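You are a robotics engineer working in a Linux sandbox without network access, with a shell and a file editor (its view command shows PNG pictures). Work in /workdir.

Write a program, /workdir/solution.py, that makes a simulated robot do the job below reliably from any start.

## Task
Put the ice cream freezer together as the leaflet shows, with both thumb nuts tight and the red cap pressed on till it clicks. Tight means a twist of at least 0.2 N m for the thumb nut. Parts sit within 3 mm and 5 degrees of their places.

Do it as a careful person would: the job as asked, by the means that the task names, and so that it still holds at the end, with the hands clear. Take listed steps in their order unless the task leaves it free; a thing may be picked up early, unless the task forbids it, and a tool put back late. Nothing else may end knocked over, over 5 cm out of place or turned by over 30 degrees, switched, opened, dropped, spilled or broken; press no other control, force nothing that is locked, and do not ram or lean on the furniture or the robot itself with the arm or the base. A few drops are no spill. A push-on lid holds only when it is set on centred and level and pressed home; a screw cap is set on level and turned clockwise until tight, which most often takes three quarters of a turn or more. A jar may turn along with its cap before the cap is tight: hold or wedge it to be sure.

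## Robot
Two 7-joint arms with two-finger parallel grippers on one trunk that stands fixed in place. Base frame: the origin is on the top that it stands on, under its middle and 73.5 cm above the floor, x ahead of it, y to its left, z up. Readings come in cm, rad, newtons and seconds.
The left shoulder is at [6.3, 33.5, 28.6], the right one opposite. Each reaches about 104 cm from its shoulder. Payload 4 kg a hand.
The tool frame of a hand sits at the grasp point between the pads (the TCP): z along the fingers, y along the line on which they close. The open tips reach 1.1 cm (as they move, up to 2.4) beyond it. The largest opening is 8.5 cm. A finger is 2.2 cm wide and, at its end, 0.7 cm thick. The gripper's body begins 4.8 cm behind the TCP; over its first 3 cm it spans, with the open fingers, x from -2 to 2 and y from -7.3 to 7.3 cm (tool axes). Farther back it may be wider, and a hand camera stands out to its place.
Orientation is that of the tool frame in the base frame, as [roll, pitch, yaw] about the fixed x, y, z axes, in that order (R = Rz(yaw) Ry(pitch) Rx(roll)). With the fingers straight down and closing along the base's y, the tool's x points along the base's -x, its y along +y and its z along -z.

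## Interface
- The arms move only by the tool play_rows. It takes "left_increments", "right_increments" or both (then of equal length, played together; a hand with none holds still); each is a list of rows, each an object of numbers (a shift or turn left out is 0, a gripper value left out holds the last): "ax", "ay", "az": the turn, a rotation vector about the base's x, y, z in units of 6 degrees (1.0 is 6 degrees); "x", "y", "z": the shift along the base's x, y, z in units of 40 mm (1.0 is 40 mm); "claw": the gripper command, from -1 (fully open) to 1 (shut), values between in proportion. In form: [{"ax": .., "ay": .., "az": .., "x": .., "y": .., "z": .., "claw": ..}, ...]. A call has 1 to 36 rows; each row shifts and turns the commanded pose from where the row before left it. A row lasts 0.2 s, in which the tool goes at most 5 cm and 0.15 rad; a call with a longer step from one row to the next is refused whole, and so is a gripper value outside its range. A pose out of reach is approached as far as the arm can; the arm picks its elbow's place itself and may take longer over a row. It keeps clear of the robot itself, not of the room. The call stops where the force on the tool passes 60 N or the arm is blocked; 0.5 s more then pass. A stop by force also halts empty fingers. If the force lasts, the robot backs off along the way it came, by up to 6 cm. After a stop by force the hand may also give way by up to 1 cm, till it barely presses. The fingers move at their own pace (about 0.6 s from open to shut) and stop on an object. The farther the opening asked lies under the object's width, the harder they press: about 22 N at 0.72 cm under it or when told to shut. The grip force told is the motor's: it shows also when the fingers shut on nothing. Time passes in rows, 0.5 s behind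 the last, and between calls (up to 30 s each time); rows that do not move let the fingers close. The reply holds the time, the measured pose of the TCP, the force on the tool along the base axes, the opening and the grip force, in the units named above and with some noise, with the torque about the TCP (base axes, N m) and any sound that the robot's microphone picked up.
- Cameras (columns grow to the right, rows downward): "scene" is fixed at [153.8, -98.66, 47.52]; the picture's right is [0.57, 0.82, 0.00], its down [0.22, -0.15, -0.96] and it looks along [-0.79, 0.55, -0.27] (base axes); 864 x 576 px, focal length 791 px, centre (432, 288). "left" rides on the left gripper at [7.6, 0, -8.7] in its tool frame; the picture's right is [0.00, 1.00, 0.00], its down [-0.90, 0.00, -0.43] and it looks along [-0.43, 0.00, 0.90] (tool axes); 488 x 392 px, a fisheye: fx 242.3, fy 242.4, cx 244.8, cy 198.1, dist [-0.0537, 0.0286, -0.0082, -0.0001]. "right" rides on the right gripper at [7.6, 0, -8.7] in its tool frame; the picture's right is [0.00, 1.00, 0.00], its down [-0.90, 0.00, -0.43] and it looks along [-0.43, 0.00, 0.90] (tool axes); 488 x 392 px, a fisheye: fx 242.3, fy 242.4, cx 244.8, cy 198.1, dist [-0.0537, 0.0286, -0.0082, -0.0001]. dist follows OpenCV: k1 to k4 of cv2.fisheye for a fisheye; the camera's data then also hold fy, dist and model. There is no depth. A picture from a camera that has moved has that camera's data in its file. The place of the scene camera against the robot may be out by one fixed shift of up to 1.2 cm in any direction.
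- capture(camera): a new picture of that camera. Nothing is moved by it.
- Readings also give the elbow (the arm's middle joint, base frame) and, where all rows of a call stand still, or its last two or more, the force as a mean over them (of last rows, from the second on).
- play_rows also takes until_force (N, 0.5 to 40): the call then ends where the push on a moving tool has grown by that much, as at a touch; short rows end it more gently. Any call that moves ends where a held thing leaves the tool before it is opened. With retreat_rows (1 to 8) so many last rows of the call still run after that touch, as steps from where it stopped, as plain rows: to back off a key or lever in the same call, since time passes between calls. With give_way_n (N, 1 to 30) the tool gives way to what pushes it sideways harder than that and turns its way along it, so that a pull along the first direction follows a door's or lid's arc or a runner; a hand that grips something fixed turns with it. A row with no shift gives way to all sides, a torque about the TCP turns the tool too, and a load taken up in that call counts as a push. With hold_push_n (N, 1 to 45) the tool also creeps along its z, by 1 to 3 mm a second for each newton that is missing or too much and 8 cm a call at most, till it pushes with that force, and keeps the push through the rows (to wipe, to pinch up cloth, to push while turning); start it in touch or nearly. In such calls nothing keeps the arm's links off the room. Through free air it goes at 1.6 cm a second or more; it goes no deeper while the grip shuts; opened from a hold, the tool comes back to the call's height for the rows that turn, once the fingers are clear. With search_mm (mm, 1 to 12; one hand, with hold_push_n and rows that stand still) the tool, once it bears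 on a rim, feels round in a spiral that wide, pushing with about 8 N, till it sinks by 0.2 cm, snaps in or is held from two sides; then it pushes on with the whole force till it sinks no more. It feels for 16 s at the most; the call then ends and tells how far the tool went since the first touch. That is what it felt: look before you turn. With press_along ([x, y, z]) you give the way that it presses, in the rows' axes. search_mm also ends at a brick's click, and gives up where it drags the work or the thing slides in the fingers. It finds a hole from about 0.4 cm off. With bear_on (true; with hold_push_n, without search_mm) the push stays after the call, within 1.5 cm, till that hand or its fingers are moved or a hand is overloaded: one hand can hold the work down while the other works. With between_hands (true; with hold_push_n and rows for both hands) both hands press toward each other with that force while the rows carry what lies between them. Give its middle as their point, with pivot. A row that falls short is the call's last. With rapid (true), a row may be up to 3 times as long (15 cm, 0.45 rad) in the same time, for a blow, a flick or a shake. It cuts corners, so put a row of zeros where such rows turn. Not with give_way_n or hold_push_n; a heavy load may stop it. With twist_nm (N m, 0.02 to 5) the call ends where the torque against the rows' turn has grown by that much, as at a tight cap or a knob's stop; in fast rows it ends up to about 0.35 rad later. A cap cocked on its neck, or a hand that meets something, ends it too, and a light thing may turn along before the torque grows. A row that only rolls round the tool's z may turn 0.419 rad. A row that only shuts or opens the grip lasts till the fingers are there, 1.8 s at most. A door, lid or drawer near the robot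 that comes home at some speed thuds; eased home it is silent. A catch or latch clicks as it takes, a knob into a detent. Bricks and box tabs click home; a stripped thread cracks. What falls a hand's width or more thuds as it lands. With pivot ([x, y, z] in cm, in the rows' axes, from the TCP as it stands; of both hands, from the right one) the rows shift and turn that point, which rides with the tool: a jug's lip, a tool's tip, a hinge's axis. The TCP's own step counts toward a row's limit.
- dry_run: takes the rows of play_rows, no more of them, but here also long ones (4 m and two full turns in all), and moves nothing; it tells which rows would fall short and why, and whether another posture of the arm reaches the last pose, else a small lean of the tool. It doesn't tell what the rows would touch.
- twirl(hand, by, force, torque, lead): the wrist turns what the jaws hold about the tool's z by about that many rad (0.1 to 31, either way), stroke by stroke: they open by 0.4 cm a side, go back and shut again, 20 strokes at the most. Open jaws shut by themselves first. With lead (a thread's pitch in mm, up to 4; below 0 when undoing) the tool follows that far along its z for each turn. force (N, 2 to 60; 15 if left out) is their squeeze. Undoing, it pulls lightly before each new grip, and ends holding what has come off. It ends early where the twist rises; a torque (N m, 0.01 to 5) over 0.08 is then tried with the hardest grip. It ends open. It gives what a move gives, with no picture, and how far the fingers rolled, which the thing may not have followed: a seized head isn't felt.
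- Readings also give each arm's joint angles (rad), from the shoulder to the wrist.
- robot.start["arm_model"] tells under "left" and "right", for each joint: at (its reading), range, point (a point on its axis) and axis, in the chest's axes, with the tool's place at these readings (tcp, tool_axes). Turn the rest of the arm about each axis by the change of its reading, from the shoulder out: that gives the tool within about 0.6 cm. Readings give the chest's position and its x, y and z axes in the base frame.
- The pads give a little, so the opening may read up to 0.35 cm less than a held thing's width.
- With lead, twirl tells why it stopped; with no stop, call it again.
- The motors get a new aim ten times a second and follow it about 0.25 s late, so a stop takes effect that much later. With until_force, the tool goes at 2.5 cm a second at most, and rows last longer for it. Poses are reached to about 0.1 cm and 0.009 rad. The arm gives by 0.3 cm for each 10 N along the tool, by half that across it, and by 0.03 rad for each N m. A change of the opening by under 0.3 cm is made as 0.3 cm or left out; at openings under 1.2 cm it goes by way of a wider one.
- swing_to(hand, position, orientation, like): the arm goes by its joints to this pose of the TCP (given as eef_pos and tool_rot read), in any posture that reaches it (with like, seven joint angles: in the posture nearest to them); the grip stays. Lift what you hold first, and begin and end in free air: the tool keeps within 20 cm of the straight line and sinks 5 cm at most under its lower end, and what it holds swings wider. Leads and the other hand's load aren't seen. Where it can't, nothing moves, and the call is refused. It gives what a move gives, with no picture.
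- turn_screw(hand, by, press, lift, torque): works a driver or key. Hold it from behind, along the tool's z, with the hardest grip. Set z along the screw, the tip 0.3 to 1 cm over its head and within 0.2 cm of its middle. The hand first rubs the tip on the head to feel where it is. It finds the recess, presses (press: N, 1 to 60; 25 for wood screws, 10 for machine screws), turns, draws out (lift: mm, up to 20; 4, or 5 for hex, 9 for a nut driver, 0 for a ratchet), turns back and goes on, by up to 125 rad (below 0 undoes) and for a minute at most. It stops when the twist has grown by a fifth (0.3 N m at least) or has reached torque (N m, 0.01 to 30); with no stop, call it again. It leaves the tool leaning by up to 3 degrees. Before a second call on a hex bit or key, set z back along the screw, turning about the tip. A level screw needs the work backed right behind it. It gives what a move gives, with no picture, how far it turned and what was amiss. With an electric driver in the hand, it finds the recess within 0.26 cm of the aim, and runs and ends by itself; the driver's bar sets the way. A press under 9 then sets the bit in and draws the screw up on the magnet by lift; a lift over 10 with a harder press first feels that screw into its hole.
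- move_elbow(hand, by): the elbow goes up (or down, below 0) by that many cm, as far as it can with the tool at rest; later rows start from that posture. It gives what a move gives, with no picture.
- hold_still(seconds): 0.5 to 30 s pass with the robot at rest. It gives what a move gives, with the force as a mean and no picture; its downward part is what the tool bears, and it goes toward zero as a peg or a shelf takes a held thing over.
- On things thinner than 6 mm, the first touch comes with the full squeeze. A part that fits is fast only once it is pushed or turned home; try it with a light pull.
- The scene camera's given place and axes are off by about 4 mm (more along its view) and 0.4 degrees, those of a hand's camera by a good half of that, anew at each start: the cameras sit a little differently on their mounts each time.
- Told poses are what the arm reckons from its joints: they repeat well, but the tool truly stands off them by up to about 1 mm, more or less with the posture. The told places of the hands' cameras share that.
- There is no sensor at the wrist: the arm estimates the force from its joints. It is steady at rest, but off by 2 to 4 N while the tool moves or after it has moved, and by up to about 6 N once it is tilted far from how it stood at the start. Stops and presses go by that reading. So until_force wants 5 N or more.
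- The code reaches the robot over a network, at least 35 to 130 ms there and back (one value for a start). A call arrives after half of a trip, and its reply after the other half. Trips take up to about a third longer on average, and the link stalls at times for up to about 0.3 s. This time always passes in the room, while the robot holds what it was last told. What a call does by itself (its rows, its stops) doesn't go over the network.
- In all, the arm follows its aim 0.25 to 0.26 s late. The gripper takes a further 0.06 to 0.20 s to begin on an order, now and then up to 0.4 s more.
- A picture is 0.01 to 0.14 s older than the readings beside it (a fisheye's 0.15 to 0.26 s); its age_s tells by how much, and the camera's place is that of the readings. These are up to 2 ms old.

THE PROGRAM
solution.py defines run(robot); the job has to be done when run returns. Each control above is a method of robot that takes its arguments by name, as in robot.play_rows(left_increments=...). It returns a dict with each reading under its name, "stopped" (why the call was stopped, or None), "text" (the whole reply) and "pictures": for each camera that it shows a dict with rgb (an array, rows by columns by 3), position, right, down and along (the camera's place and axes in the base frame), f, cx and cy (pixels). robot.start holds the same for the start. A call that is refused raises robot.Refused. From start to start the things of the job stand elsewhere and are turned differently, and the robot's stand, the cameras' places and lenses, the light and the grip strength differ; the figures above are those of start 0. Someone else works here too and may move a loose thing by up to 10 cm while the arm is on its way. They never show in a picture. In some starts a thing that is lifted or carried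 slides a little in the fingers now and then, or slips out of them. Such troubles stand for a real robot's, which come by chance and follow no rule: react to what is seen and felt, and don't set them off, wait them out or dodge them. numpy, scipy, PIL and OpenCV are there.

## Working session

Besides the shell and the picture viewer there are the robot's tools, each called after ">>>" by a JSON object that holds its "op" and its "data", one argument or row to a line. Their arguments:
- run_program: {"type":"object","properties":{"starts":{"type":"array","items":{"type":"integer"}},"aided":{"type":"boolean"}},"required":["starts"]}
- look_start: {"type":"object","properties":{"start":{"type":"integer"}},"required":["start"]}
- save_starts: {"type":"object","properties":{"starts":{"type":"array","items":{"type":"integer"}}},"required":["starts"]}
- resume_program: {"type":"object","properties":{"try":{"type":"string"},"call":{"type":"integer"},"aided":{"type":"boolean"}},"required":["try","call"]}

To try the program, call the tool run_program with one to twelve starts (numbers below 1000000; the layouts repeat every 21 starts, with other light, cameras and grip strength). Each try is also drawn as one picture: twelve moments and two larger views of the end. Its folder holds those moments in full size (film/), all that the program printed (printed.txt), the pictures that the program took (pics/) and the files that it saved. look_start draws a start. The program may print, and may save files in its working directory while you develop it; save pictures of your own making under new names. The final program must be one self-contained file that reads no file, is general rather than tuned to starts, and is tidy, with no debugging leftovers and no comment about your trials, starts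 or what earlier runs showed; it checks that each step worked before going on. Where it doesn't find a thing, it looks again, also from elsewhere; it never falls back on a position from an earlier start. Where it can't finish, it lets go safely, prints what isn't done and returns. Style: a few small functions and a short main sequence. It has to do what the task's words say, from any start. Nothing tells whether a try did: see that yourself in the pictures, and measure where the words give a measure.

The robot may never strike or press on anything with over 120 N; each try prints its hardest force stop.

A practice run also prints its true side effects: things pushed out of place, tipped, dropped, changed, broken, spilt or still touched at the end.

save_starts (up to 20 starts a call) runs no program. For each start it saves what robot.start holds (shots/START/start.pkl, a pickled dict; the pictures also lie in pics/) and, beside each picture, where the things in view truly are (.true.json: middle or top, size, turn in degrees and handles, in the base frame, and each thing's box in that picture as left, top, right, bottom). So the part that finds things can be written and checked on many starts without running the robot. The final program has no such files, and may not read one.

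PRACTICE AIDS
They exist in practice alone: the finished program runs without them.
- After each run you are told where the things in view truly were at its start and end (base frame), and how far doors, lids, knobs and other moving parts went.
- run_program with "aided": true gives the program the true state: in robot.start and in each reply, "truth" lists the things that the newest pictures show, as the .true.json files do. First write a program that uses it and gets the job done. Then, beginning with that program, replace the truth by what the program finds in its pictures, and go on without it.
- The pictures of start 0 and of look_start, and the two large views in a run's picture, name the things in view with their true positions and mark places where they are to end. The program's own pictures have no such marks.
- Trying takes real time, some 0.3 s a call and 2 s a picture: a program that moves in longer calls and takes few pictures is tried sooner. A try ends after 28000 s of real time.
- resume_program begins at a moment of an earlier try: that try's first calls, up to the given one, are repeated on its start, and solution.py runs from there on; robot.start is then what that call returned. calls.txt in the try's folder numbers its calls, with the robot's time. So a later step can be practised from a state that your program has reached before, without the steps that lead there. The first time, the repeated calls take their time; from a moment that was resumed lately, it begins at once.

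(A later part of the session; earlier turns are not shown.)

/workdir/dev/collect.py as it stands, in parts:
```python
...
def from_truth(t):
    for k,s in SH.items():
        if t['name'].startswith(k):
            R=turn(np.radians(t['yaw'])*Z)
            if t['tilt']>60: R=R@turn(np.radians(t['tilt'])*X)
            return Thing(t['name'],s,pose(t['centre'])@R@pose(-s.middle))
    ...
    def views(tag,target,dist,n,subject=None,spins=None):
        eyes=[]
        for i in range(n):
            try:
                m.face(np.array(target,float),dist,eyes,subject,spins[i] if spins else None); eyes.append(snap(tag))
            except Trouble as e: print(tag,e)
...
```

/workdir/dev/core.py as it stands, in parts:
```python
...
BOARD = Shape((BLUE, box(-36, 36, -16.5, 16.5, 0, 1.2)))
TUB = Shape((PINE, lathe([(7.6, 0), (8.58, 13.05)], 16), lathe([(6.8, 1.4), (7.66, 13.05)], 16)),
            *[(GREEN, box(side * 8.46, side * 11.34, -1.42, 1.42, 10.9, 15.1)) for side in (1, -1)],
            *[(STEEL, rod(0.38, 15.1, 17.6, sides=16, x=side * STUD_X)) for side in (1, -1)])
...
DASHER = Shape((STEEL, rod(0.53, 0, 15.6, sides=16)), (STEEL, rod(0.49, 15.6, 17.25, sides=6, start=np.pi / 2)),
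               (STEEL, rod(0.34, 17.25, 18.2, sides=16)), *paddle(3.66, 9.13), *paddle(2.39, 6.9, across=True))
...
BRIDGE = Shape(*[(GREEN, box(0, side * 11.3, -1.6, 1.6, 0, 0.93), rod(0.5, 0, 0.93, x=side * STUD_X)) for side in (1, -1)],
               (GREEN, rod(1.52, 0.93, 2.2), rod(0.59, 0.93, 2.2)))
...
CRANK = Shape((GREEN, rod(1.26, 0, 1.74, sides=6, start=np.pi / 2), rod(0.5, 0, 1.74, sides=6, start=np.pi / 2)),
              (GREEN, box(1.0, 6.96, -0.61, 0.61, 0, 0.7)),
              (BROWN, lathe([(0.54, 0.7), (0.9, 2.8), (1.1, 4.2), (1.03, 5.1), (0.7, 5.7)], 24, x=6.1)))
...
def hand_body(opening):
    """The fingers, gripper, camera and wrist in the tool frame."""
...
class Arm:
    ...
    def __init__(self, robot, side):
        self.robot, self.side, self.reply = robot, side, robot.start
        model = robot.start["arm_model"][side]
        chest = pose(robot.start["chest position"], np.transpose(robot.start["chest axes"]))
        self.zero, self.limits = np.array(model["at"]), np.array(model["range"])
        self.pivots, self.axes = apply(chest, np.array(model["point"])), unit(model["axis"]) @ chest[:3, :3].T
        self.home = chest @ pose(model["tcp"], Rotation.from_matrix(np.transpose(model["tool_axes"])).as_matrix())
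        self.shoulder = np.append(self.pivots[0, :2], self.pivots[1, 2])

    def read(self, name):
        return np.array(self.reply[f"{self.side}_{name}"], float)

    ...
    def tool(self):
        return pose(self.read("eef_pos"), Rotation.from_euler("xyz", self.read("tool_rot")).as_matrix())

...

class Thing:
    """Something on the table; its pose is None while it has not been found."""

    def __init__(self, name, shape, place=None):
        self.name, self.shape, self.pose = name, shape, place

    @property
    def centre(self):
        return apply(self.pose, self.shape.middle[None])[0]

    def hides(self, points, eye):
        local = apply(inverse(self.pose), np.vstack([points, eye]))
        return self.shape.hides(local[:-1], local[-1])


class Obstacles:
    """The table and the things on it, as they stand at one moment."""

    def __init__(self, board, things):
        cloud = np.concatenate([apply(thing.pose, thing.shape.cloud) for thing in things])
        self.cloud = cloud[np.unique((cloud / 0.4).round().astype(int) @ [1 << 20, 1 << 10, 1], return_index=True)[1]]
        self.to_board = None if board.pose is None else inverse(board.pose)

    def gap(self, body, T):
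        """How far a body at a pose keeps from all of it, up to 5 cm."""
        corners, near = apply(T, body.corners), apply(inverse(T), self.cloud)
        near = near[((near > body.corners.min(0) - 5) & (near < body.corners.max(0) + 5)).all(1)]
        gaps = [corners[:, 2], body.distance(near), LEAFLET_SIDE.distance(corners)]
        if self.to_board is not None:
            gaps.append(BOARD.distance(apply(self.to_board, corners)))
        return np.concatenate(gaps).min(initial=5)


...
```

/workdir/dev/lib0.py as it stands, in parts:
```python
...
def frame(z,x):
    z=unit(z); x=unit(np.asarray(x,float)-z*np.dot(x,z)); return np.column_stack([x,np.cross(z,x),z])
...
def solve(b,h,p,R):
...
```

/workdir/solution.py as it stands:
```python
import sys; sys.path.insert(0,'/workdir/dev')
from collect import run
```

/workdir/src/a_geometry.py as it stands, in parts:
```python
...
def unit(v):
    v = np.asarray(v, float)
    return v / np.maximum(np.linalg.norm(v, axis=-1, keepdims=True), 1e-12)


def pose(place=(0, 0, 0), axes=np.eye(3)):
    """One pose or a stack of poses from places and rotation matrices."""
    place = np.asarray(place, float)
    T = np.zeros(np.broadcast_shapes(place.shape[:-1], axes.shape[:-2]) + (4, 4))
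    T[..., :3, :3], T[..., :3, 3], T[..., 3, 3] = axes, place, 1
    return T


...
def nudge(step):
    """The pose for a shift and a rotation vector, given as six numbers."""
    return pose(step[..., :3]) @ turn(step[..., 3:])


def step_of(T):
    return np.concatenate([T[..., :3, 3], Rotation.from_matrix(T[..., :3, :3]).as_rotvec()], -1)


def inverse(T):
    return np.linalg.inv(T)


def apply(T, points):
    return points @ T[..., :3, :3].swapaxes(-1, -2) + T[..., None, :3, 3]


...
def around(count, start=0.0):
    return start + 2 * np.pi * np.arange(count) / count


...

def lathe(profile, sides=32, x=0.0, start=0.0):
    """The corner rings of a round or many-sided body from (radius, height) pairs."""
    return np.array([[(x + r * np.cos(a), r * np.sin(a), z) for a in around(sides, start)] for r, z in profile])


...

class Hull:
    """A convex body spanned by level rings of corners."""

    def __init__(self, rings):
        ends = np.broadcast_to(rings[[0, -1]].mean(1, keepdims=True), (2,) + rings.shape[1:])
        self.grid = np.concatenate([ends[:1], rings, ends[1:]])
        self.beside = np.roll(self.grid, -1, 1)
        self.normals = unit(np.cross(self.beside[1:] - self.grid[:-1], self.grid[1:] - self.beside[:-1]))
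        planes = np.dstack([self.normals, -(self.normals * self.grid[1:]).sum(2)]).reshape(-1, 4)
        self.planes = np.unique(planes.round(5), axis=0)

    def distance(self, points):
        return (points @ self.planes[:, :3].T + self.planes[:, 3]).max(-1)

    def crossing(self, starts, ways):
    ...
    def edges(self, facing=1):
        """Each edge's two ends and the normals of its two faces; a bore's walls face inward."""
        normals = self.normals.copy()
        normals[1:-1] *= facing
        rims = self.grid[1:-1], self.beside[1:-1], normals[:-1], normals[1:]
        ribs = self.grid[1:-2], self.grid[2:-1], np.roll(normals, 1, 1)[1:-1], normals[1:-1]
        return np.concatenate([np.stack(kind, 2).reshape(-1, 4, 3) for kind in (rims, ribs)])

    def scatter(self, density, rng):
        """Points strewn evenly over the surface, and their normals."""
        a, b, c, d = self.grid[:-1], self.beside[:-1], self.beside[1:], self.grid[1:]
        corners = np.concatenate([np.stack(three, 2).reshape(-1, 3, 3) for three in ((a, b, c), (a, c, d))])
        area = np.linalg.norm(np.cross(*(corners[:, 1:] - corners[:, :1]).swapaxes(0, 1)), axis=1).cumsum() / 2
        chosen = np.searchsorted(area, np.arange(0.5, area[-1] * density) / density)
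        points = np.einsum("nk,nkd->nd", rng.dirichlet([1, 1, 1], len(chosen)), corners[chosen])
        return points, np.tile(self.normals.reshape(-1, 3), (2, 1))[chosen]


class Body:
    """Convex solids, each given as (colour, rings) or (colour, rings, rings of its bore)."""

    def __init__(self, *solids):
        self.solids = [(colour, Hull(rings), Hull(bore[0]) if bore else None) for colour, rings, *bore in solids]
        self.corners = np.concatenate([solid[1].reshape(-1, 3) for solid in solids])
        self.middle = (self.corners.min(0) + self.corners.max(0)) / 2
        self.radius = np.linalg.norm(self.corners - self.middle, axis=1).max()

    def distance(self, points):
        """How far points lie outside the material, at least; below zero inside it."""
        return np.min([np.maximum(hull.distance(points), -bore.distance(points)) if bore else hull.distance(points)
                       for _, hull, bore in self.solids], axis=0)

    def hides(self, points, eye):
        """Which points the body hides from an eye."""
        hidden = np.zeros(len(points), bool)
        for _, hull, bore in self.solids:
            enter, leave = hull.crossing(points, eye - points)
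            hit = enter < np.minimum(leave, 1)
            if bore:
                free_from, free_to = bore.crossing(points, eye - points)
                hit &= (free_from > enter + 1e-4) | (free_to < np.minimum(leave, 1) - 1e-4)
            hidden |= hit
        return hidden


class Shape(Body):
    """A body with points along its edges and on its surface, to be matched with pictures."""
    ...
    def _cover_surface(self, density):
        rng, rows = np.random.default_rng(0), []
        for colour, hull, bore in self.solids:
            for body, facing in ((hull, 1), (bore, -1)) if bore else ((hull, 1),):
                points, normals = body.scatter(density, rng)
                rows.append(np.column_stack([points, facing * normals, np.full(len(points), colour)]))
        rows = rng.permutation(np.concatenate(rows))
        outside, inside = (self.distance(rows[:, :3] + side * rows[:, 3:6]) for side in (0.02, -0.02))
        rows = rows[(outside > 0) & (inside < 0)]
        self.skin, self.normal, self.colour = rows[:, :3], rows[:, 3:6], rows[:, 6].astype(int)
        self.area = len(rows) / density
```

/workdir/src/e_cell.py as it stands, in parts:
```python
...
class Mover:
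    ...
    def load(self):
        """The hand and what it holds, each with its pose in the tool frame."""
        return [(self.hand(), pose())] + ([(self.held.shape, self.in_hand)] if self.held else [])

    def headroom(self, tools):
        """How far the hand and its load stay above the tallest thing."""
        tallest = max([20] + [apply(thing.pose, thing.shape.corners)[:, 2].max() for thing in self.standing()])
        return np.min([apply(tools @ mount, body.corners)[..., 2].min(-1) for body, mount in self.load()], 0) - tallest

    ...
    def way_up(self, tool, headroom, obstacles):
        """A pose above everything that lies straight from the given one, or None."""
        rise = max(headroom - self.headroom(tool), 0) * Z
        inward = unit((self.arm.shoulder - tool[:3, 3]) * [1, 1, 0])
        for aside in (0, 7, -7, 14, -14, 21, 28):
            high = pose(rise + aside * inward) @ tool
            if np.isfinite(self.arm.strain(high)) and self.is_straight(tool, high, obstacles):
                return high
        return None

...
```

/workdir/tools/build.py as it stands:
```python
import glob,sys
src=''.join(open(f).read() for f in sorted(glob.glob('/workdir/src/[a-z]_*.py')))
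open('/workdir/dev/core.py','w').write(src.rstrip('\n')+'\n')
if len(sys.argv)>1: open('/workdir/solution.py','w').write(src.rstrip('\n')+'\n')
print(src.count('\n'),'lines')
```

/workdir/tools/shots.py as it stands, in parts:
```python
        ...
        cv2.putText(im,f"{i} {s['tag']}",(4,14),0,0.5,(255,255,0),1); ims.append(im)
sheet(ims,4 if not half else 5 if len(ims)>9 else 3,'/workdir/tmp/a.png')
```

```bash
cd /workdir && python - <<'EOF'
s=open('src/e_cell.py').read()
s=s.replace("""        rise = max(headroom - self.headroom(tool), 0) * Z
        inward = unit((self.arm.shoulder - tool[:3, 3]) * [1, 1, 0])
        for aside in (0, 7, -7, 14, -14, 21, 28):
            high = pose(rise + aside * inward) @ tool
""","""        rise, inward = headroom - self.headroom(tool), unit((self.arm.shoulder - tool[:3, 3]) * [1, 1, 0])
        if rise < 0.2:
            return tool
        for aside in (0, 7, -7, 14, -14, 21, 28):
            high = pose(rise * Z + aside * inward) @ tool
""")
open('src/e_cell.py','w').write(s)
EOF
python tools/build.py; mkdir -p data; for d in runs/028_start* runs/029_start*; do s=${d##*start}; if [ $(stat -c %s $d/data.pkl) -gt 1000000 ]; then mv $d/data.pkl data/$s.pkl; fi; done; ls data; df -h /workdir | tail -1
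python - <<'EOF'
import pickle,numpy as np,glob
np.set_printoptions(precision=2,suppress=True,linewidth=170)
for f in sorted(glob.glob('data/*.pkl')):
    S=pickle.load(open(f,'rb'))['shots']; M=[]
    for s in S:
        p=s['rgb'].reshape(-1,3).astype(float); b=p[(p[:,2]>1.35*p[:,0])&(p[:,2]>1.08*p[:,1])&(p[:,2]>70)]
        M.append(np.median(b,0) if len(b)>3000 else [np.nan]*3)
    M=np.array(M); print(f,np.nanmedian(M,0),np.nanstd(M,0),M[:14,2].round())
EOF
```

```text
508 lines
0.pkl
1.pkl
18.pkl
19.pkl
2.pkl
20.pkl
3.pkl
4.pkl
6.pkl
7.pkl
8.pkl
/dev/vda        252G  2.7G   79G   4% /
data/0.pkl [ 87.5 132.  175. ] [13.19 17.46 15.56] [194. 192. 181. 176. 176. 155. 167. 169. 175. 170. 192. 180. 157. 181.]
data/1.pkl [ 94.5 128.5 168. ] [10.26 13.14 13.75] [192. 168. 181. 148. 157. 160. 160. 160. 163. 150. 185. 177. 167. 164.]
data/18.pkl [ 91.5 131.  169.5] [13.88 17.91 17.61] [188. 203. 185. 170. 191. 145. 147. 162. 168. 169. 182. 164. 174. 136.]
data/19.pkl [ 98.5 140.5 184.5] [15.27 19.93 18.18] [213. 208. 200. 174. 183. 166. 172. 186. 195. 196. 183. 174. 175. 178.]
data/2.pkl [ 87.  119.  160.5] [13.52 17.82 18.65] [179. 191. 172. 158. 164. 156. 157. 163. 149. 135. 175. 155. 155. 154.]
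data/20.pkl [ 86.  126.5 172. ] [10.05 14.32 14.59] [181. 189. 172. 168. 161. 153. 159. 152. 176. 140. 192. 178. 164. 157.]
data/3.pkl [100. 141. 177.] [14.56 18.51 17.93] [194. 197. 183. 176. 175. 153. 162. 169. 168. 190. 157. 211. 165. 165.]
data/4.pkl [ 91.5 131.  168. ] [10.22 12.5  12.12] [193. 186. 167. 159. 162. 156. 167. 151. 167. 168. 173. 169. 166. 149.]
data/6.pkl [ 87.  122.  163.5] [11.77 15.04 14.36] [189. 195. 191. 163. 161. 150. 156. 155. 164. 162. 178. 154. 157. 159.]
data/7.pkl [ 59.   80.5 110.5] [11.2  15.01 18.65] [145. 139. 141. 114. 109. 105. 113. 110. 145. 108. 145. 104. 100. 108.]
data/8.pkl [ 88.5 117.  148.5] [14.02 17.35 17.17] [183. 156. 165. 131. 134. 142. 136. 126. 145. 125. 176. 149. 147. 148.]
```

```bash
cd /workdir && python - <<'EOF'
s=open('src/e_cell.py').read()
a=s.index("class Thing:"); b=s.index("class Obstacles:")
s=s[:a]+s[b:]
open('src/e_cell.py','w').write(s)
s=open('src/a_geometry.py').read()
s+='''class Thing:
    """A shape with a name and a pose; the pose is None while it has not been found."""

    def __init__(self, name, shape, place=None):
        self.name, self.shape, self.pose = name, shape, place

    @property
    def centre(self):
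        return self.pose[:3] @ np.append(self.shape.middle, 1)

    def hides(self, points, eye):
        local = apply(inverse(self.pose), np.vstack([points, eye]))
        aside = np.cross(unit(local[:-1] - local[-1]), self.shape.middle - local[-1])
        hidden = np.linalg.norm(aside, axis=1) < self.shape.radius
        hidden[hidden] = self.shape.hides(local[:-1][hidden], local[-1])
        return hidden


'''
open('src/a_geometry.py','w').write(s)
EOF
cat > src/c_vision.py <<'EOF'
# ---------------------------------------------------------------- pictures

class View:
    """One picture of the hand's fisheye camera, with the hand as it stood in it."""

    def __init__(self, picture, hand, mount):
        axes = np.column_stack([picture["right"], picture["down"], picture["along"]])
        self.told, self.mount = pose(picture["position"], Rotation.from_matrix(axes).as_matrix()), mount
        self.focal, self.centre = np.array([picture["f"], picture["fy"]]), np.array([picture["cx"], picture["cy"]])
        self.lens, self.hand = np.append(picture["dist"][::-1], 1), hand
        self.image = cv2.GaussianBlur(picture["rgb"].astype(np.float32), (0, 0), 0.7)

    @property
    def camera(self):
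        return self.told @ self.mount

    @property
    def eye(self):
        return self.camera[:3, 3]

    def project(self, points, T=np.eye(4)):
        """The pixels of points that are given in the frame T."""
        local = apply(inverse(self.camera) @ T, points)
        aside = np.maximum(np.hypot(local[..., 0], local[..., 1]), 1e-9)
        angle = np.minimum(np.arctan2(aside, local[..., 2]), 1.4)
        return local[..., :2] * (angle * np.polyval(self.lens, angle ** 2) / aside)[..., None] * self.focal + self.centre

    def shows(self, pixels):
        inside = (pixels > 4).all(-1) & (pixels < np.array(self.image.shape[1::-1]) - 5).all(-1)
        return inside & (np.linalg.norm((pixels - self.centre) / self.focal, axis=-1) < 1)

    def nearest_edges(self, pixels, across, reach):
        """How far across from some pixels the picture has its edge, and how clear that is (0 to 1)."""
        steps, along = np.arange(-reach - 1, reach + 1.01, 0.5), across[:, ::-1] * [1, -1]
        strips = [(pixels + side * along)[:, None] + steps[:, None] * across[:, None] for side in (-1, 0, 1)]
        profile = np.mean([cv2.remap(self.image, strip.astype(np.float32), None, cv2.INTER_CUBIC) for strip in strips], 0)
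        slope = np.linalg.norm(profile[:, 2:] - profile[:, :-2], axis=2)
        before, here, after, steps = slope[:, :-2], slope[:, 1:-1], slope[:, 2:], steps[2:-2]
        merit = ((here >= before) & (here > after)) * np.sqrt(here) * np.exp(-(steps / reach) ** 2)
        best = np.arange(len(pixels)), merit.argmax(1)
        offsets = steps[best[1]] + 0.25 * (before - after)[best] / np.minimum((before - 2 * here + after)[best], -1e-6)
        return np.where(merit[best] > 0, offsets, reach), np.clip((here[best] - 3) / 12, 0, 1) * (merit[best] > 0)


def outline(shape, T, view, others):
    """Which edge points of a shape a view shows, and how much each counts: the contour most."""
    eye = apply(inverse(T), view.eye[None])[0]
    left, right = (shape.faces * unit(eye - shape.edge)).sum(2)
    chosen = np.flatnonzero((left * right < 0) | (shape.sharp & (np.minimum(left, right) > 0.15)))
    chosen = chosen[view.shows(view.project(shape.edge[chosen], T))]
    points = shape.edge[chosen] + 0.04 * unit(shape.faces[:, chosen].sum(0))
    hidden = shape.hides(points, eye)
    for other in (view.hand, *others):
        hidden |= other.hides(apply(T, points), view.eye)
    chosen = chosen[~hidden]
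    return chosen, np.where((left * right)[chosen] < 0, 1, 0.3)


def edge_misfit(shape, T, view, chosen, reach):
    """The picture's edges against the shape's: offsets in pixels, clearness, and their change with a nudge of T."""
    points = shape.edge[chosen]
    pixels = view.project(points, T)
    slopes = np.stack([view.project(points + 0.01 * axis, T) - pixels for axis in np.eye(3)], 1) / 0.01
    across = unit(np.einsum("nk,nkd->nd", shape.tangent[chosen], slopes))[:, ::-1] * [1, -1]
    by_shift = np.einsum("nkd,nd->nk", slopes, across)
    return *view.nearest_edges(pixels, across, reach), np.hstack([by_shift, np.cross(points, by_shift)])


def refine(shape, T, views, others, doubt, reaches=(4, 3, 2, 1.5, 1.5), calibrate=False):
    """Fit a pose to the edges in some views, staying within its doubt (six numbers in its own frame).

    Returns the pose and the share of its outline that lies on edges. With calibrate, the camera's mount is fitted too.
    """
    stiffness = np.diag(np.append(doubt, np.repeat([0.2, 0.004], 3) if calibrate else [1e-6] * 6) ** -2.0)
    start, share = T, 0.0
    for count, reach in enumerate(reaches):
        if count % 2 == 0:
            outlines = [outline(shape, T, view, others) for view in views]
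        gone = np.append(step_of(inverse(start) @ T), step_of(views[0].mount) * calibrate)
        matrix, pull, matched, total = stiffness.copy(), -stiffness @ gone, 0.0, 20.0
        for view, (chosen, counts) in zip(views, outlines):
            if len(chosen):
                offsets, clearness, slopes = edge_misfit(shape, T, view, chosen, reach)
                slopes = np.hstack([slopes, -slopes @ step_change(inverse(T) @ view.camera)])
                weights = 2 * counts * clearness / (1 + (3 * offsets / reach) ** 2) ** 2
                matrix, pull = matrix + slopes.T * weights @ slopes, pull + slopes.T * weights @ offsets
                matched, total = matched + counts * clearness @ np.exp(-offsets ** 2), total + counts.sum()
        step, share = np.linalg.solve(matrix, pull), matched / total
        T = T @ nudge(step[:6])
        if calibrate:
            views[0].mount[:] = views[0].mount @ nudge(step[6:])
    return T, share


def step_change(T):
    """The matrix that carries a small nudge from the frame T into the frame that T is given in."""
    axes = T[:3, :3]
    return np.block([[axes, np.cross(T[:3, 3], axes, axis=0)], [np.zeros((3, 3)), axes]])


EOF
python tools/build.py
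cat > dev/dv.py <<'EOF'
from core import *
from collect import from_truth
import pickle,glob,time
np.set_printoptions(precision=2,suppress=True,linewidth=170)
def load(s):
    D=pickle.load(open(f'/workdir/data/{s}.pkl','rb')); mount=pose(); V=[]
    for p in D['shots']:
        v=View(p,Thing('hand',hand_body(round(4*p['opening'])/4),p['tool']),mount); v.p=p; v.tag=p['tag']; V.append(v)
    return V,D['truth'],mount
def draw(v,pairs,centre,half,out=300,others=()):
    c=v.project(np.asarray(centre,float)[None])[0]; sc=out/(2*half)
    M=np.array([[sc,0,out/2-sc*c[0]],[0,sc,out/2-sc*c[1]]])
    im=cv2.warpAffine(v.p['rgb'],M,(out,out),flags=cv2.INTER_CUBIC)
    for sh,T in pairs:
        i,w=outline(sh,T,v,others)
        for (x,y),s in zip(v.project(sh.edge[i],T)*sc+M[:,2],w):
            if abs(x)<5000 and abs(y)<5000: cv2.circle(im,(int(round(x)),int(round(y))),1 if sc>7 else 0,(255,0,255) if s==1 else (0,255,255),-1)
    return im
def fitpic(v,sh,T,out=240,others=(),text=''):
    c=apply(T,sh.middle[None])[0]; im=draw(v,[(sh,T)],c,1.25*sh.radius*242/np.linalg.norm(c-v.eye)+3,out,others)
    cv2.putText(im,text,(3,12),0,0.4,(255,255,0),1); return im
def sheet(ims,cols,path='/workdir/tmp/a.png'):
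    ims=list(ims)
    while len(ims)%cols: ims.append(np.zeros_like(ims[0]))
    cv2.imwrite(path,np.vstack([np.hstack(ims[i:i+cols]) for i in range(0,len(ims),cols)])[...,::-1])
STARTS=sorted(int(f.split('/')[-1][:-4]) for f in glob.glob('/workdir/data/*.pkl'))
EOF
cat > tools/t1.py <<'EOF'
import sys; sys.path.insert(0,'/workdir/dev')
from dv import *
ims=[]
for s in STARTS:
    V,tr,mount=load(s); th=[(t,from_truth(t)) for t in tr]; th=[(t,x) for t,x in th if x]
    tub=[x for t,x in th if x.shape is TUB][0]; oth=[x for t,x in th if x.shape not in (TUB,BOARD)]
    t0=time.time()
    T,q=refine(TUB,tub.pose,[v for v in V if v.tag=='survey' or 'tub' in v.tag],oth,[1,1,1,.001,.001,.1],(5,4,3,2,2,1.5,1.5),True)
    print(s,'mount',step_of(mount)*[1,1,1,57,57,57],'tub',step_of(inverse(tub.pose)@T)*[1,1,1,57,57,57],round(q,2),round(time.time()-t0,1))
    for t,x in th:
        if x.shape in (TUB,BOARD) or t['tilt']>0: continue
        vs=[v for v in V if v.tag==t['name']]
        if len(vs)>3: vs=sorted(vs,key=lambda v:np.linalg.norm(v.eye-x.centre))[:3]
        T,q=refine(x.shape,x.pose,vs,[o for o in oth+[tub] if o is not x],[1,1,1,.3,.3,.3 if x.shape in (BRIDGE,CRANK,DASHER) else 1e-3])
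        if s<3: print('    ',t['name'][:10],(T-x.pose)[:3,3],step_of(inverse(x.pose)@T)[3:]*57,round(q,2))
        if s==2: ims+=[fitpic(v,x.shape,T) for v in vs]
sheet(ims,6)
EOF
python tools/t1.py
```

```text
611 lines
0 mount [-0.09  0.12 -0.17 -0.01  0.22 -0.11] tub [-0.03 -0.   -0.11  0.01 -0.   -0.01] 0.83 0.2
     cream can [-0.08 -0.1  -0.04] [ 0.26 -0.27 -0.01] 0.72
     dasher [-0.07 -0.03 -0.06] [ 0.13  0.17 -0.05] 0.62
     can lid [-0.02 -0.04 -0.06] [-0.07 -0.29  0.  ] 0.83
     top bridge [-0.01  0.04 -0.02] [ 0.07  0.08 -0.25] 0.8
     thumb nut [ 0.06  0.01 -0.09] [ 0.04  2.35 -0.  ] 0.6
     thumb nut [ 0.01  0.03 -0.06] [-0.32 -1.52 -0.01] 0.61
     crank cap [-0.06  0.02  0.05] [-0.1   3.07  0.01] 0.01
     crank cap [-0.06  0.03 -0.05] [-0.25  0.49  0.  ] 0.82
1 mount [ 0.12 -0.37  0.17 -0.27 -0.38  0.11] tub [-0.1  -0.11 -0.09 -0.01  0.07  0.15] 0.79 0.2
     cream can [-0.11 -0.18 -0.05] [0.55 0.22 0.  ] 0.73
     can lid [-0.1  -0.02 -0.01] [-0.06  0.11  0.  ] 0.8
     top bridge [-0.1  -0.07 -0.06] [-0.    0.06  0.17] 0.79
     freezer cr [-0.16 -0.09 -0.16] [-0.83 -0.19 -0.45] 0.62
     thumb nut [-0.02 -0.06 -0.06] [-0.34  3.41 -0.  ] 0.59
     thumb nut [-0.   -0.08 -0.09] [-5.38 -1.46 -0.01] 0.63
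     crank cap [-0.17 -0.06 -0.02] [ 0.9  -0.03 -0.  ] 0.8
2 mount [ 0.02 -0.05  0.38 -0.18 -0.04 -0.13] tub [ 0.    0.03 -0.16 -0.08 -0.01 -0.12] 0.74 0.2
     cream can [-0.05 -0.02 -0.13] [-0.29 -0.1   0.  ] 0.67
     can lid [ 0.03  0.03 -0.05] [0.06 0.03 0.  ] 0.73
     top bridge [-0.05 -0.01 -0.1 ] [-0.44 -0.11 -0.24] 0.7
     freezer cr [-0.03  0.06 -0.08] [0.14 0.53 0.36] 0.67
     thumb nut [-0.06 -0.05 -0.16] [-0.58  1.17 -0.  ] 0.6
     crank cap [-0.04 -0.04 -0.12] [ 0.62 -0.08  0.  ] 0.67
3 mount [-0.26 -0.17  0.09  0.06 -0.14  0.1 ] tub [-0.07  0.01 -0.07  0.   -0.01 -0.  ] 0.72 0.2
4 mount [ 0.09  0.05  0.27 -0.11  0.2   0.07] tub [ 0.06 -0.05 -0.1   0.   -0.05 -0.31] 0.81 0.2
6 mount [-0.18 -0.05  0.06  0.05  0.06  0.14] tub [ 0.04  0.07 -0.07 -0.01 -0.03 -0.1 ] 0.75 0.2
7 mount [ 0.14  0.14 -0.14 -0.14  0.02  0.04] tub [ 0.13 -0.12 -0.04 -0.03 -0.06  0.26] 0.73 0.2
8 mount [-0.18 -0.13  0.2   0.1  -0.05 -0.1 ] tub [-0.08 -0.02 -0.12  0.01  0.08  0.15] 0.79 0.2
18 mount [ 0.03 -0.06 -0.12 -0.22 -0.04 -0.  ] tub [-0.07 -0.   -0.1  -0.01 -0.01  0.42] 0.83 0.2
19 mount [ 0.19  0.15 -0.14  0.53 -0.18 -0.02] tub [ 0.08  0.03 -0.37  0.02 -0.01 -0.  ] 0.39 0.2
20 mount [ 0.1  -0.06  0.52 -0.2   0.14 -0.11] tub [-0.09  0.05 -0.09 -0.02  0.   -0.27] 0.82 0.2
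```

View /workdir/tmp/a.png

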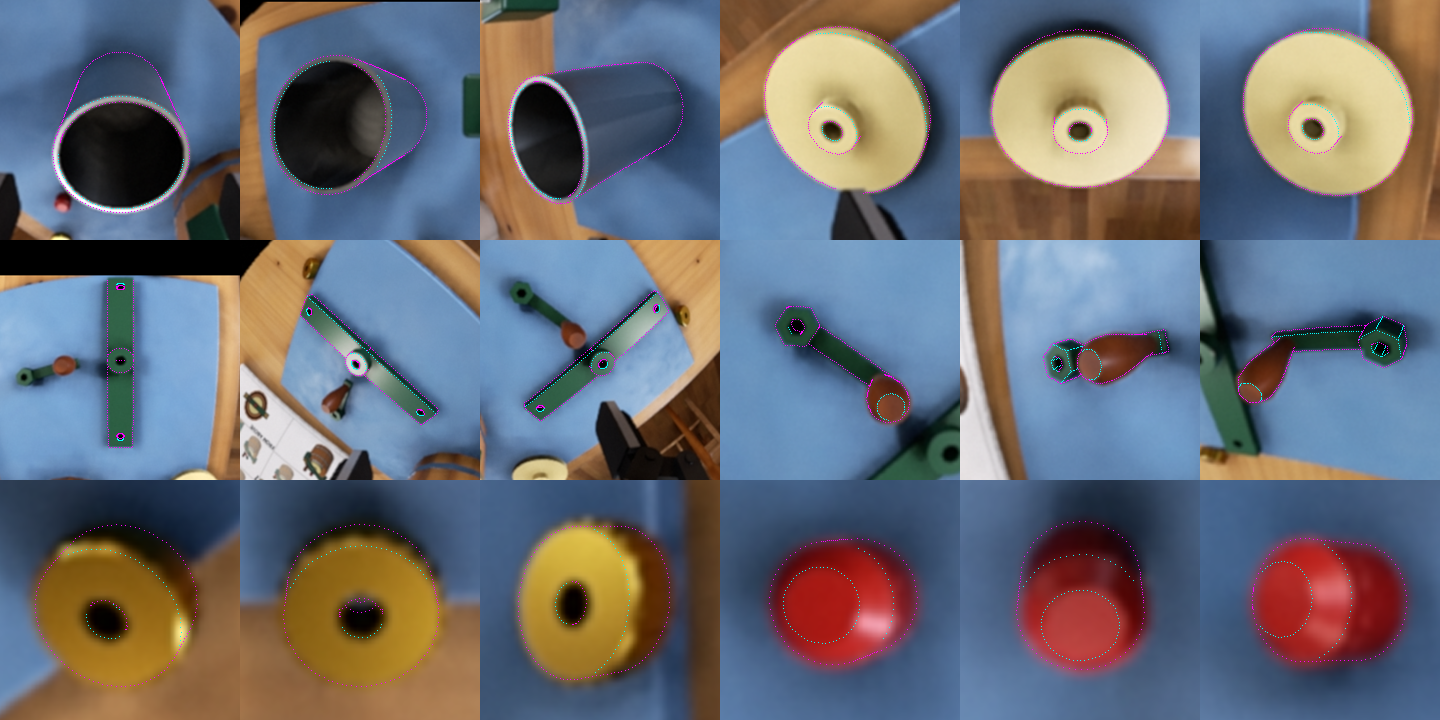

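```bash
cd /workdir && python - <<'EOF'
s=open('src/a_geometry.py').read()
s=s.replace('''    """Convex solids, each given as (colour, rings) or (colour, rings, rings of its bore)."""''','''    """Convex solids, each given as a Hull or as a pair of a Hull and its bore."""''')
s=s.replace('''        self.solids = [(colour, Hull(rings), Hull(bore[0]) if bore else None) for colour, rings, *bore in solids]
        self.corners = np.concatenate([solid[1].reshape(-1, 3) for solid in solids])
''','''        self.solids = [solid if isinstance(solid, tuple) else (solid, None) for solid in solids]
        self.corners = np.concatenate([hull.grid[1:-1].reshape(-1, 3) for hull, _ in self.solids])
''')
s=s.replace("for _, hull, bore in self.solids","for hull, bore in self.solids").replace("for colour, hull, bore in self.solids","for hull, bore in self.solids")
s=s.replace("np.full(len(points), colour)","np.full(len(points), body.colour)")
s=s.replace('''    """A convex body spanned by level rings of corners."""

    def __init__(self, rings):
        ends = np.broadcast_to(rings[[0, -1]].mean(1, keepdims=True), (2,) + rings.shape[1:])
        self.grid = np.concatenate([ends[:1], rings, ends[1:]])
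''','''    """A convex body of one colour, spanned by level rings of corners."""

    def __init__(self, colour, rings):
        rings = np.array(rings, float)
        ends = np.broadcast_to(rings[[0, -1]].mean(1, keepdims=True), (2,) + rings.shape[1:])
        self.colour, self.grid = colour, np.concatenate([ends[:1], rings, ends[1:]])
''')
a=s.index("def lathe("); b=s.index("class Hull:")
s=s[:a]+s[b:]
s=s.replace("class Body:",'''def lathe(colour, profile, sides=32, x=0.0, start=0.0):
    """A round or many-sided hull from (radius, height) pairs."""
    return Hull(colour, [[(x + r * np.cos(a), r * np.sin(a), z) for a in around(sides, start)] for r, z in profile])


def rod(colour, radius, bottom, top, **options):
    return lathe(colour, [(radius, bottom), (radius, top)], **options)


def box(colour, xs, ys, zs, lean=(0, 0)):
    """A box between pairs of bounds; lean shifts its top."""
    (x0, x1), (y0, y1) = sorted(xs), sorted(ys)
    ring = np.array([(x0, y0, 0), (x1, y0, 0), (x1, y1, 0), (x0, y1, 0)])
    return Hull(colour, [ring + (0, 0, zs[0]), ring + (*lean, zs[1])])


class Body:''')
open('src/a_geometry.py','w').write(s)
EOF
cat > src/b_parts.py <<'EOF'
# ---------------------------------------------------------------- the parts and the robot

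BLUE, WOOD, PINE, GREEN, RED, BRASS, CREAM, STEEL, WHITE, BROWN, BLACK = range(11)
BOTH = (1, -1)
STUD_X = 9.9
HEXAGON = {"sides": 6, "start": np.pi / 2}


def paddle(half, top, across=False):
    """One open frame of the dasher, with its foot."""
    bars = [((-3.66, 3.66), (0, 0.78)), ((-half, half), (top - 0.78, top))]
    bars += [((side * half, side * (half - 0.78)), (0, top)) for side in BOTH]
    return [box(WHITE, *((span, (-0.38, 0.38))[::-1 if across else 1]), heights) for span, heights in bars]


BOARD = Shape(box(BLUE, (-36, 36), (-16.5, 16.5), (0, 1.2)))
TUB = Shape((lathe(PINE, [(7.6, 0), (8.58, 13.05)], 16), lathe(PINE, [(6.8, 1.4), (7.66, 13.05)], 16)),
            *[box(GREEN, (side * 8.46, side * 11.34), (-1.42, 1.42), (10.9, 15.1)) for side in BOTH],
            *[rod(STEEL, 0.38, 15.1, 17.6, sides=16, x=side * STUD_X) for side in BOTH])
CAN = Shape((rod(STEEL, 4.32, 0, 12.2), rod(BLACK, 3.97, 0.4, 12.2)))
DASHER = Shape(rod(STEEL, 0.53, 0, 15.6, sides=16), rod(STEEL, 0.49, 15.6, 17.25, **HEXAGON),
               rod(STEEL, 0.34, 17.25, 18.2, sides=16), *paddle(3.66, 9.13), *paddle(2.39, 6.9, across=True))
LID = Shape((rod(CREAM, 4.77, 0, 1.09), rod(CREAM, 4.4, 0, 0.8)), (rod(CREAM, 1.37, 1.09, 2.3), rod(BLACK, 0.57, 1.09, 2.3)))
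BRIDGE = Shape(*[(box(GREEN, (0, side * 11.3), (-1.6, 1.6), (0, 0.93)), rod(BLACK, 0.5, 0, 0.93, x=side * STUD_X))
                 for side in BOTH], (rod(GREEN, 1.52, 0.93, 2.2), rod(BLACK, 0.59, 0.93, 2.2)))
NUT = Shape(*[(rod(BRASS, radius, *heights), rod(BLACK, 0.37, *heights))
              for radius, heights in ((0.85, (0, 0.45)), (1.33, (0.45, 1.5)))])
CRANK = Shape((rod(GREEN, 1.26, 0, 1.74, **HEXAGON), rod(BLACK, 0.5, 0, 1.74, **HEXAGON)),
              box(GREEN, (1.0, 6.96), (-0.61, 0.61), (0, 0.7)),
              lathe(BROWN, [(0.54, 0.7), (0.9, 2.8), (1.1, 4.2), (1.03, 5.1), (0.7, 5.7)], 24, x=6.1))
CAP = Shape((lathe(RED, [(0.98, 0), (0.98, 1.37), (0.59, 1.8)]), rod(RED, 0.38, 0, 1.0)))

LEAFLET_SIDE = Body(box(WHITE, (35, 115), (-1, 45), (0, 28), lean=(0, 10)))
MAST = Shape(box(BLACK, (-11, 8), (-4.5, 4.5), (0, 12)), box(BLACK, (-2.5, 2), (-2, 2), (10, 70), lean=(-11, 0)))
PEDESTAL = Shape(rod(WHITE, 4.8, 0, 22, sides=16), rod(WHITE, 6.5, 22, 34, sides=16))
CAMERA = np.array([7.6, 0, -8.7])
FULL_OPENING = 8.5


def tip_reach(opening):
    """How far the finger tips stand beyond the TCP; they swing on an arc."""
    return min(np.sqrt(5.715 ** 2 - (opening / 2 - 0.49) ** 2) - 3.2, 2.44)


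@lru_cache(None)
def hand_body(opening):
    """The fingers, gripper, camera and wrist in the tool frame."""
    inner, tip = opening / 2, tip_reach(opening)
    finger = [(1.1, (inner, inner + 0.7), (tip - 3.75, tip)), (1.1, (inner + 0.7, inner + 1.25), (tip - 4.4, tip - 0.6)),
              (1.9, (inner, max(inner + 3.3, 6.3)), (-10, tip - 4))]
    return Body(*[box(BLACK, (-half, half), side * np.array(ys), zs) for half, ys, zs in finger for side in BOTH],
                box(BLACK, (-2, 2), (-4.2, 4.2), (-10, -4.8)), box(BLACK, (-5.6, 6.4), (-2, 2), (-12, -8.3)),
                box(BLACK, (3.5, 9.7), (-4.5, 4.5), (-17.5, -9.2)),
                rod(WHITE, 4.0, -17, -10, sides=8), rod(WHITE, 5.2, -36, -17, sides=8))


EOF
python tools/build.py
cat > tools/t2.py <<'EOF'
import sys; sys.path.insert(0,'/workdir/dev')
from dv import *
GT={}; samples={c:[] for c in range(11)}; rng=np.random.default_rng(0)
for s in STARTS:
    V,tr,mount=load(s); th=[(t,from_truth(t)) for t in tr]; th=[(t,x) for t,x in th if x]
    tub=[x for t,x in th if x.shape is TUB][0]; board=[x for t,x in th if x.shape is BOARD][0]; oth=[x for t,x in th if x.shape not in (BOARD,)]
    T,q=refine(TUB,tub.pose,[v for v in V if v.tag=='survey' or 'tub' in v.tag],[o for o in oth if o is not tub],[.2,.2,.2,.001,.001,.02],(8,6,5,4,3,2,2,1.5,1.5),True)
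    print(s,step_of(mount)*[1,1,1,57,57,57],round(q,2)); GT[s]=mount.copy()
    big=[Thing('',Shape(rod(0,x.shape.radius+0.5,-x.shape.radius,x.shape.radius,sides=8)),pose(x.centre)) if t['tilt']>0 else x for t,x in th if x is not board]
    fixed=[Thing('',MAST,pose()),Thing('',PEDESTAL,pose([6,-33,0]))]
    for v in V:
        def take(P,col,hid):
            uv=v.project(P); ok=v.shows(uv)
            for o in hid+[v.hand]+fixed: ok&=~o.hides(P,v.eye)
            px=v.image[uv[ok,1].round().astype(int),uv[ok,0].round().astype(int)]
            for c in np.unique(col[ok]): samples[c].append(px[col[ok]==c])
        for (t,x),bx in zip([(t,x) for t,x in th if x is not board],big):
            if t['tilt']>0 or np.linalg.norm(x.centre-v.eye)>50: continue
            if sum(t2['name']==t['name'] for t2,_ in th)>(2 if x.shape is NUT else 1): continue
            sh=x.shape; eye=apply(inverse(x.pose),v.eye[None])[0]; c=(sh.normal*unit(eye-sh.skin)).sum(1)
            i=np.flatnonzero(rng.random(len(c))<c*min(1,300/len(c))); P=apply(x.pose,sh.skin[i]+0.05*sh.normal[i])
            take(P,sh.colour[i],big)
        P=apply(board.pose,np.column_stack([rng.uniform(-35,35,150),rng.uniform(-16,16,150),np.full(150,1.25)])); P=P[np.linalg.norm(P-v.eye,axis=1)<55]; take(P,np.full(len(P),BLUE),big)
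        P=np.column_stack([rng.uniform(-14,100,600),rng.uniform(-40,-1,600),np.full(600,0.05)]); P=P[(BOARD.distance(apply(inverse(board.pose),P))>0.5)&(np.linalg.norm(P-v.eye,axis=1)<55)]; take(P,np.full(len(P),WOOD),big+[board])
S={c:np.concatenate(v) for c,v in samples.items()}; pickle.dump((S,GT),open('/workdir/tmp/colours.pkl','wb'))
ims=[]
for c,p in S.items():
    print(c,len(p),np.median(p,0)); p=p[rng.choice(len(p),2500)]; p=p[np.argsort(p.sum(1))].reshape(50,50,3)
    p=np.take_along_axis(p,np.argsort(p[...,0]-p[...,2],1)[...,None],1)
    ims.append(cv2.resize(p.astype(np.uint8),None,fx=5,fy=5,interpolation=cv2.INTER_NEAREST))
sheet(ims,6)
EOF
python tools/t2.py
```

```text
616 lines
0 [-0.09  0.12 -0.17 -0.01  0.22 -0.11] 0.83
1 [ 0.12 -0.38  0.17 -0.29 -0.39  0.11] 0.79
2 [ 0.01 -0.05  0.39 -0.17 -0.03 -0.14] 0.74
3 [-0.3  -0.17  0.06  0.03 -0.08  0.09] 0.73
4 [ 0.09  0.05  0.27 -0.11  0.19  0.07] 0.82
6 [-0.19 -0.05  0.06  0.05  0.07  0.15] 0.75
7 [ 0.14  0.14 -0.15 -0.15  0.02  0.04] 0.73
8 [-0.18 -0.14  0.2   0.1  -0.04 -0.1 ] 0.79
18 [ 0.03 -0.06 -0.12 -0.22 -0.04 -0.  ] 0.83
19 [ 0.01 -0.02  0.04  0.13  0.02  0.  ] 0.29
20 [ 0.11 -0.05  0.52 -0.19  0.14 -0.11] 0.82
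0 18650 [ 91.65 128.69 167.15]
1 18833 [163.47 125.71  79.21]
2 7504 [89.24 53.41 18.97]
3 14121 [44.52 88.54 68.4 ]
4 10657 [120.38  39.21  43.87]
5 19566 [116.16  90.79  33.44]
6 10120 [191.72 185.51 142.07]
7 4787 [65.32 78.91 92.85]
8 3319 [150.59 150.22 148.72]
9 1704 [86.86 47.95 30.09]
10 4867 [23.91 24.03 18.26]
```

View /workdir/tmp/a.png

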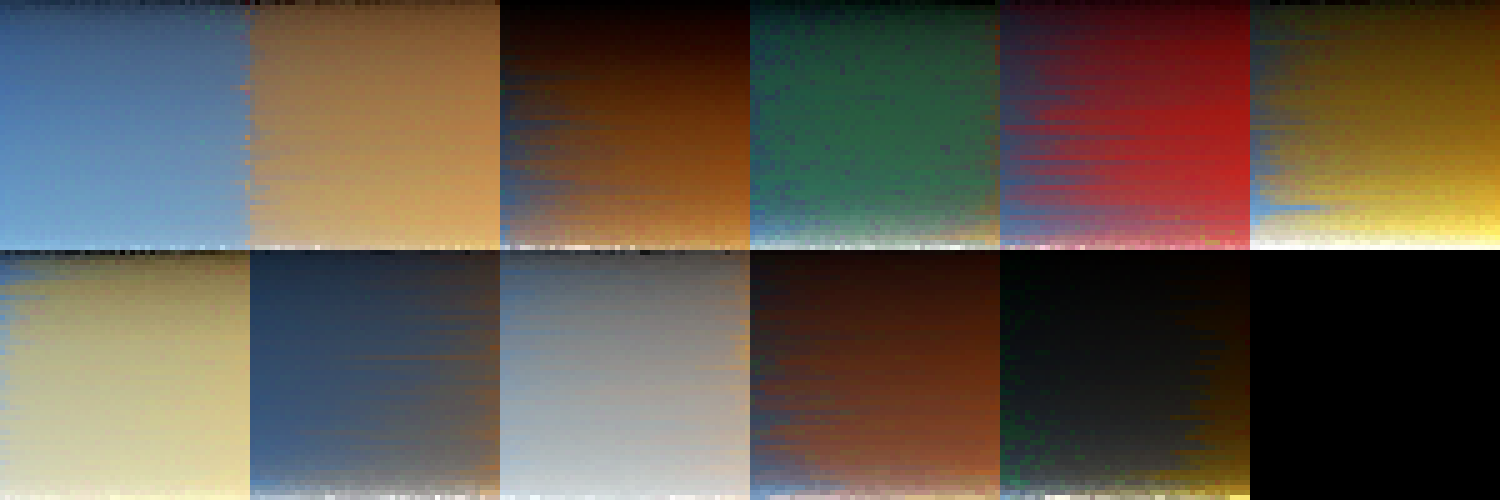

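```bash
cd /workdir && python - <<'EOF'
import sys; sys.path.insert(0,'/workdir/dev')
from dv import *
V,tr,mount=load(19); tub=[from_truth(t) for t in tr if 'tub' in t['name']]; print(len(tub)); tub=tub[0]
sheet([fitpic(v,TUB,tub.pose,380) for v in V[2:6]+V[8:12]],4)
S,GT=pickle.load(open('tmp/colours.pkl','rb'))
names='BLUE WOOD PINE GREEN RED BRASS CREAM STEEL WHITE BROWN BLACK'.split()
for c,p in S.items():
    if c in (2,4,5,9): p=p[p[:,0]>p[:,2]*1.05]
    o=np.argsort(p.sum(1)); p=p[o]; n=len(p)
    print(names[c],[tuple(np.median(p[int(a*n):int(b*n)],0).round().astype(int).tolist()) for a,b in ((.015,.05),(.15,.25),(.45,.55),(.75,.85),(.93,.97),(.985,1))], np.round(np.std(p[int(.4*n):int(.6*n)]@np.array([[1,0,-1],[1,-2,1]]).T/np.array([2,6])**.5,0),1))
EOF
```

```text
1
BLUE [(44, 63, 87), (70, 100, 135), (91, 129, 168), (111, 154, 190), (127, 171, 206), (148, 188, 221)] [9.2 2.3]
WOOD [(92, 63, 36), (134, 96, 58), (165, 126, 78), (192, 155, 99), (205, 173, 122), (218, 196, 165)] [12.2  2.9]
PINE [(8, 2, 1), (41, 13, 3), (96, 50, 13), (141, 91, 48), (183, 133, 81), (207, 171, 142)] [17.   2.4]
GREEN [(10, 29, 23), (33, 67, 51), (44, 90, 68), (67, 108, 95), (140, 160, 152), (198, 207, 202)] [7.5 6.5]
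RED [(48, 7, 11), (92, 19, 22), (144, 33, 34), (165, 61, 66), (188, 104, 109), (213, 147, 154)] [26.2  9.7]
BRASS [(37, 29, 6), (78, 55, 11), (121, 90, 25), (189, 160, 68), (237, 227, 161), (253, 251, 222)] [18.   4.8]
CREAM [(78, 76, 56), (154, 143, 102), (192, 186, 142), (213, 207, 165), (229, 223, 186), (245, 240, 204)] [11.9  3.1]
STEEL [(33, 41, 52), (47, 60, 77), (64, 79, 97), (91, 100, 110), (140, 140, 144), (199, 198, 202)] [19.3  1.7]
WHITE [(72, 73, 73), (110, 111, 112), (150, 150, 148), (179, 182, 181), (202, 207, 207), (227, 227, 226)] [15.4  1.6]
BROWN [(26, 10, 7), (52, 24, 13), (89, 46, 25), (123, 72, 49), (155, 117, 94), (200, 175, 151)] [13.6  3.2]
BLACK [(3, 2, 1), (9, 9, 8), (22, 24, 23), (51, 52, 47), (120, 111, 79), (198, 189, 158)] [11.7  3.4]
```

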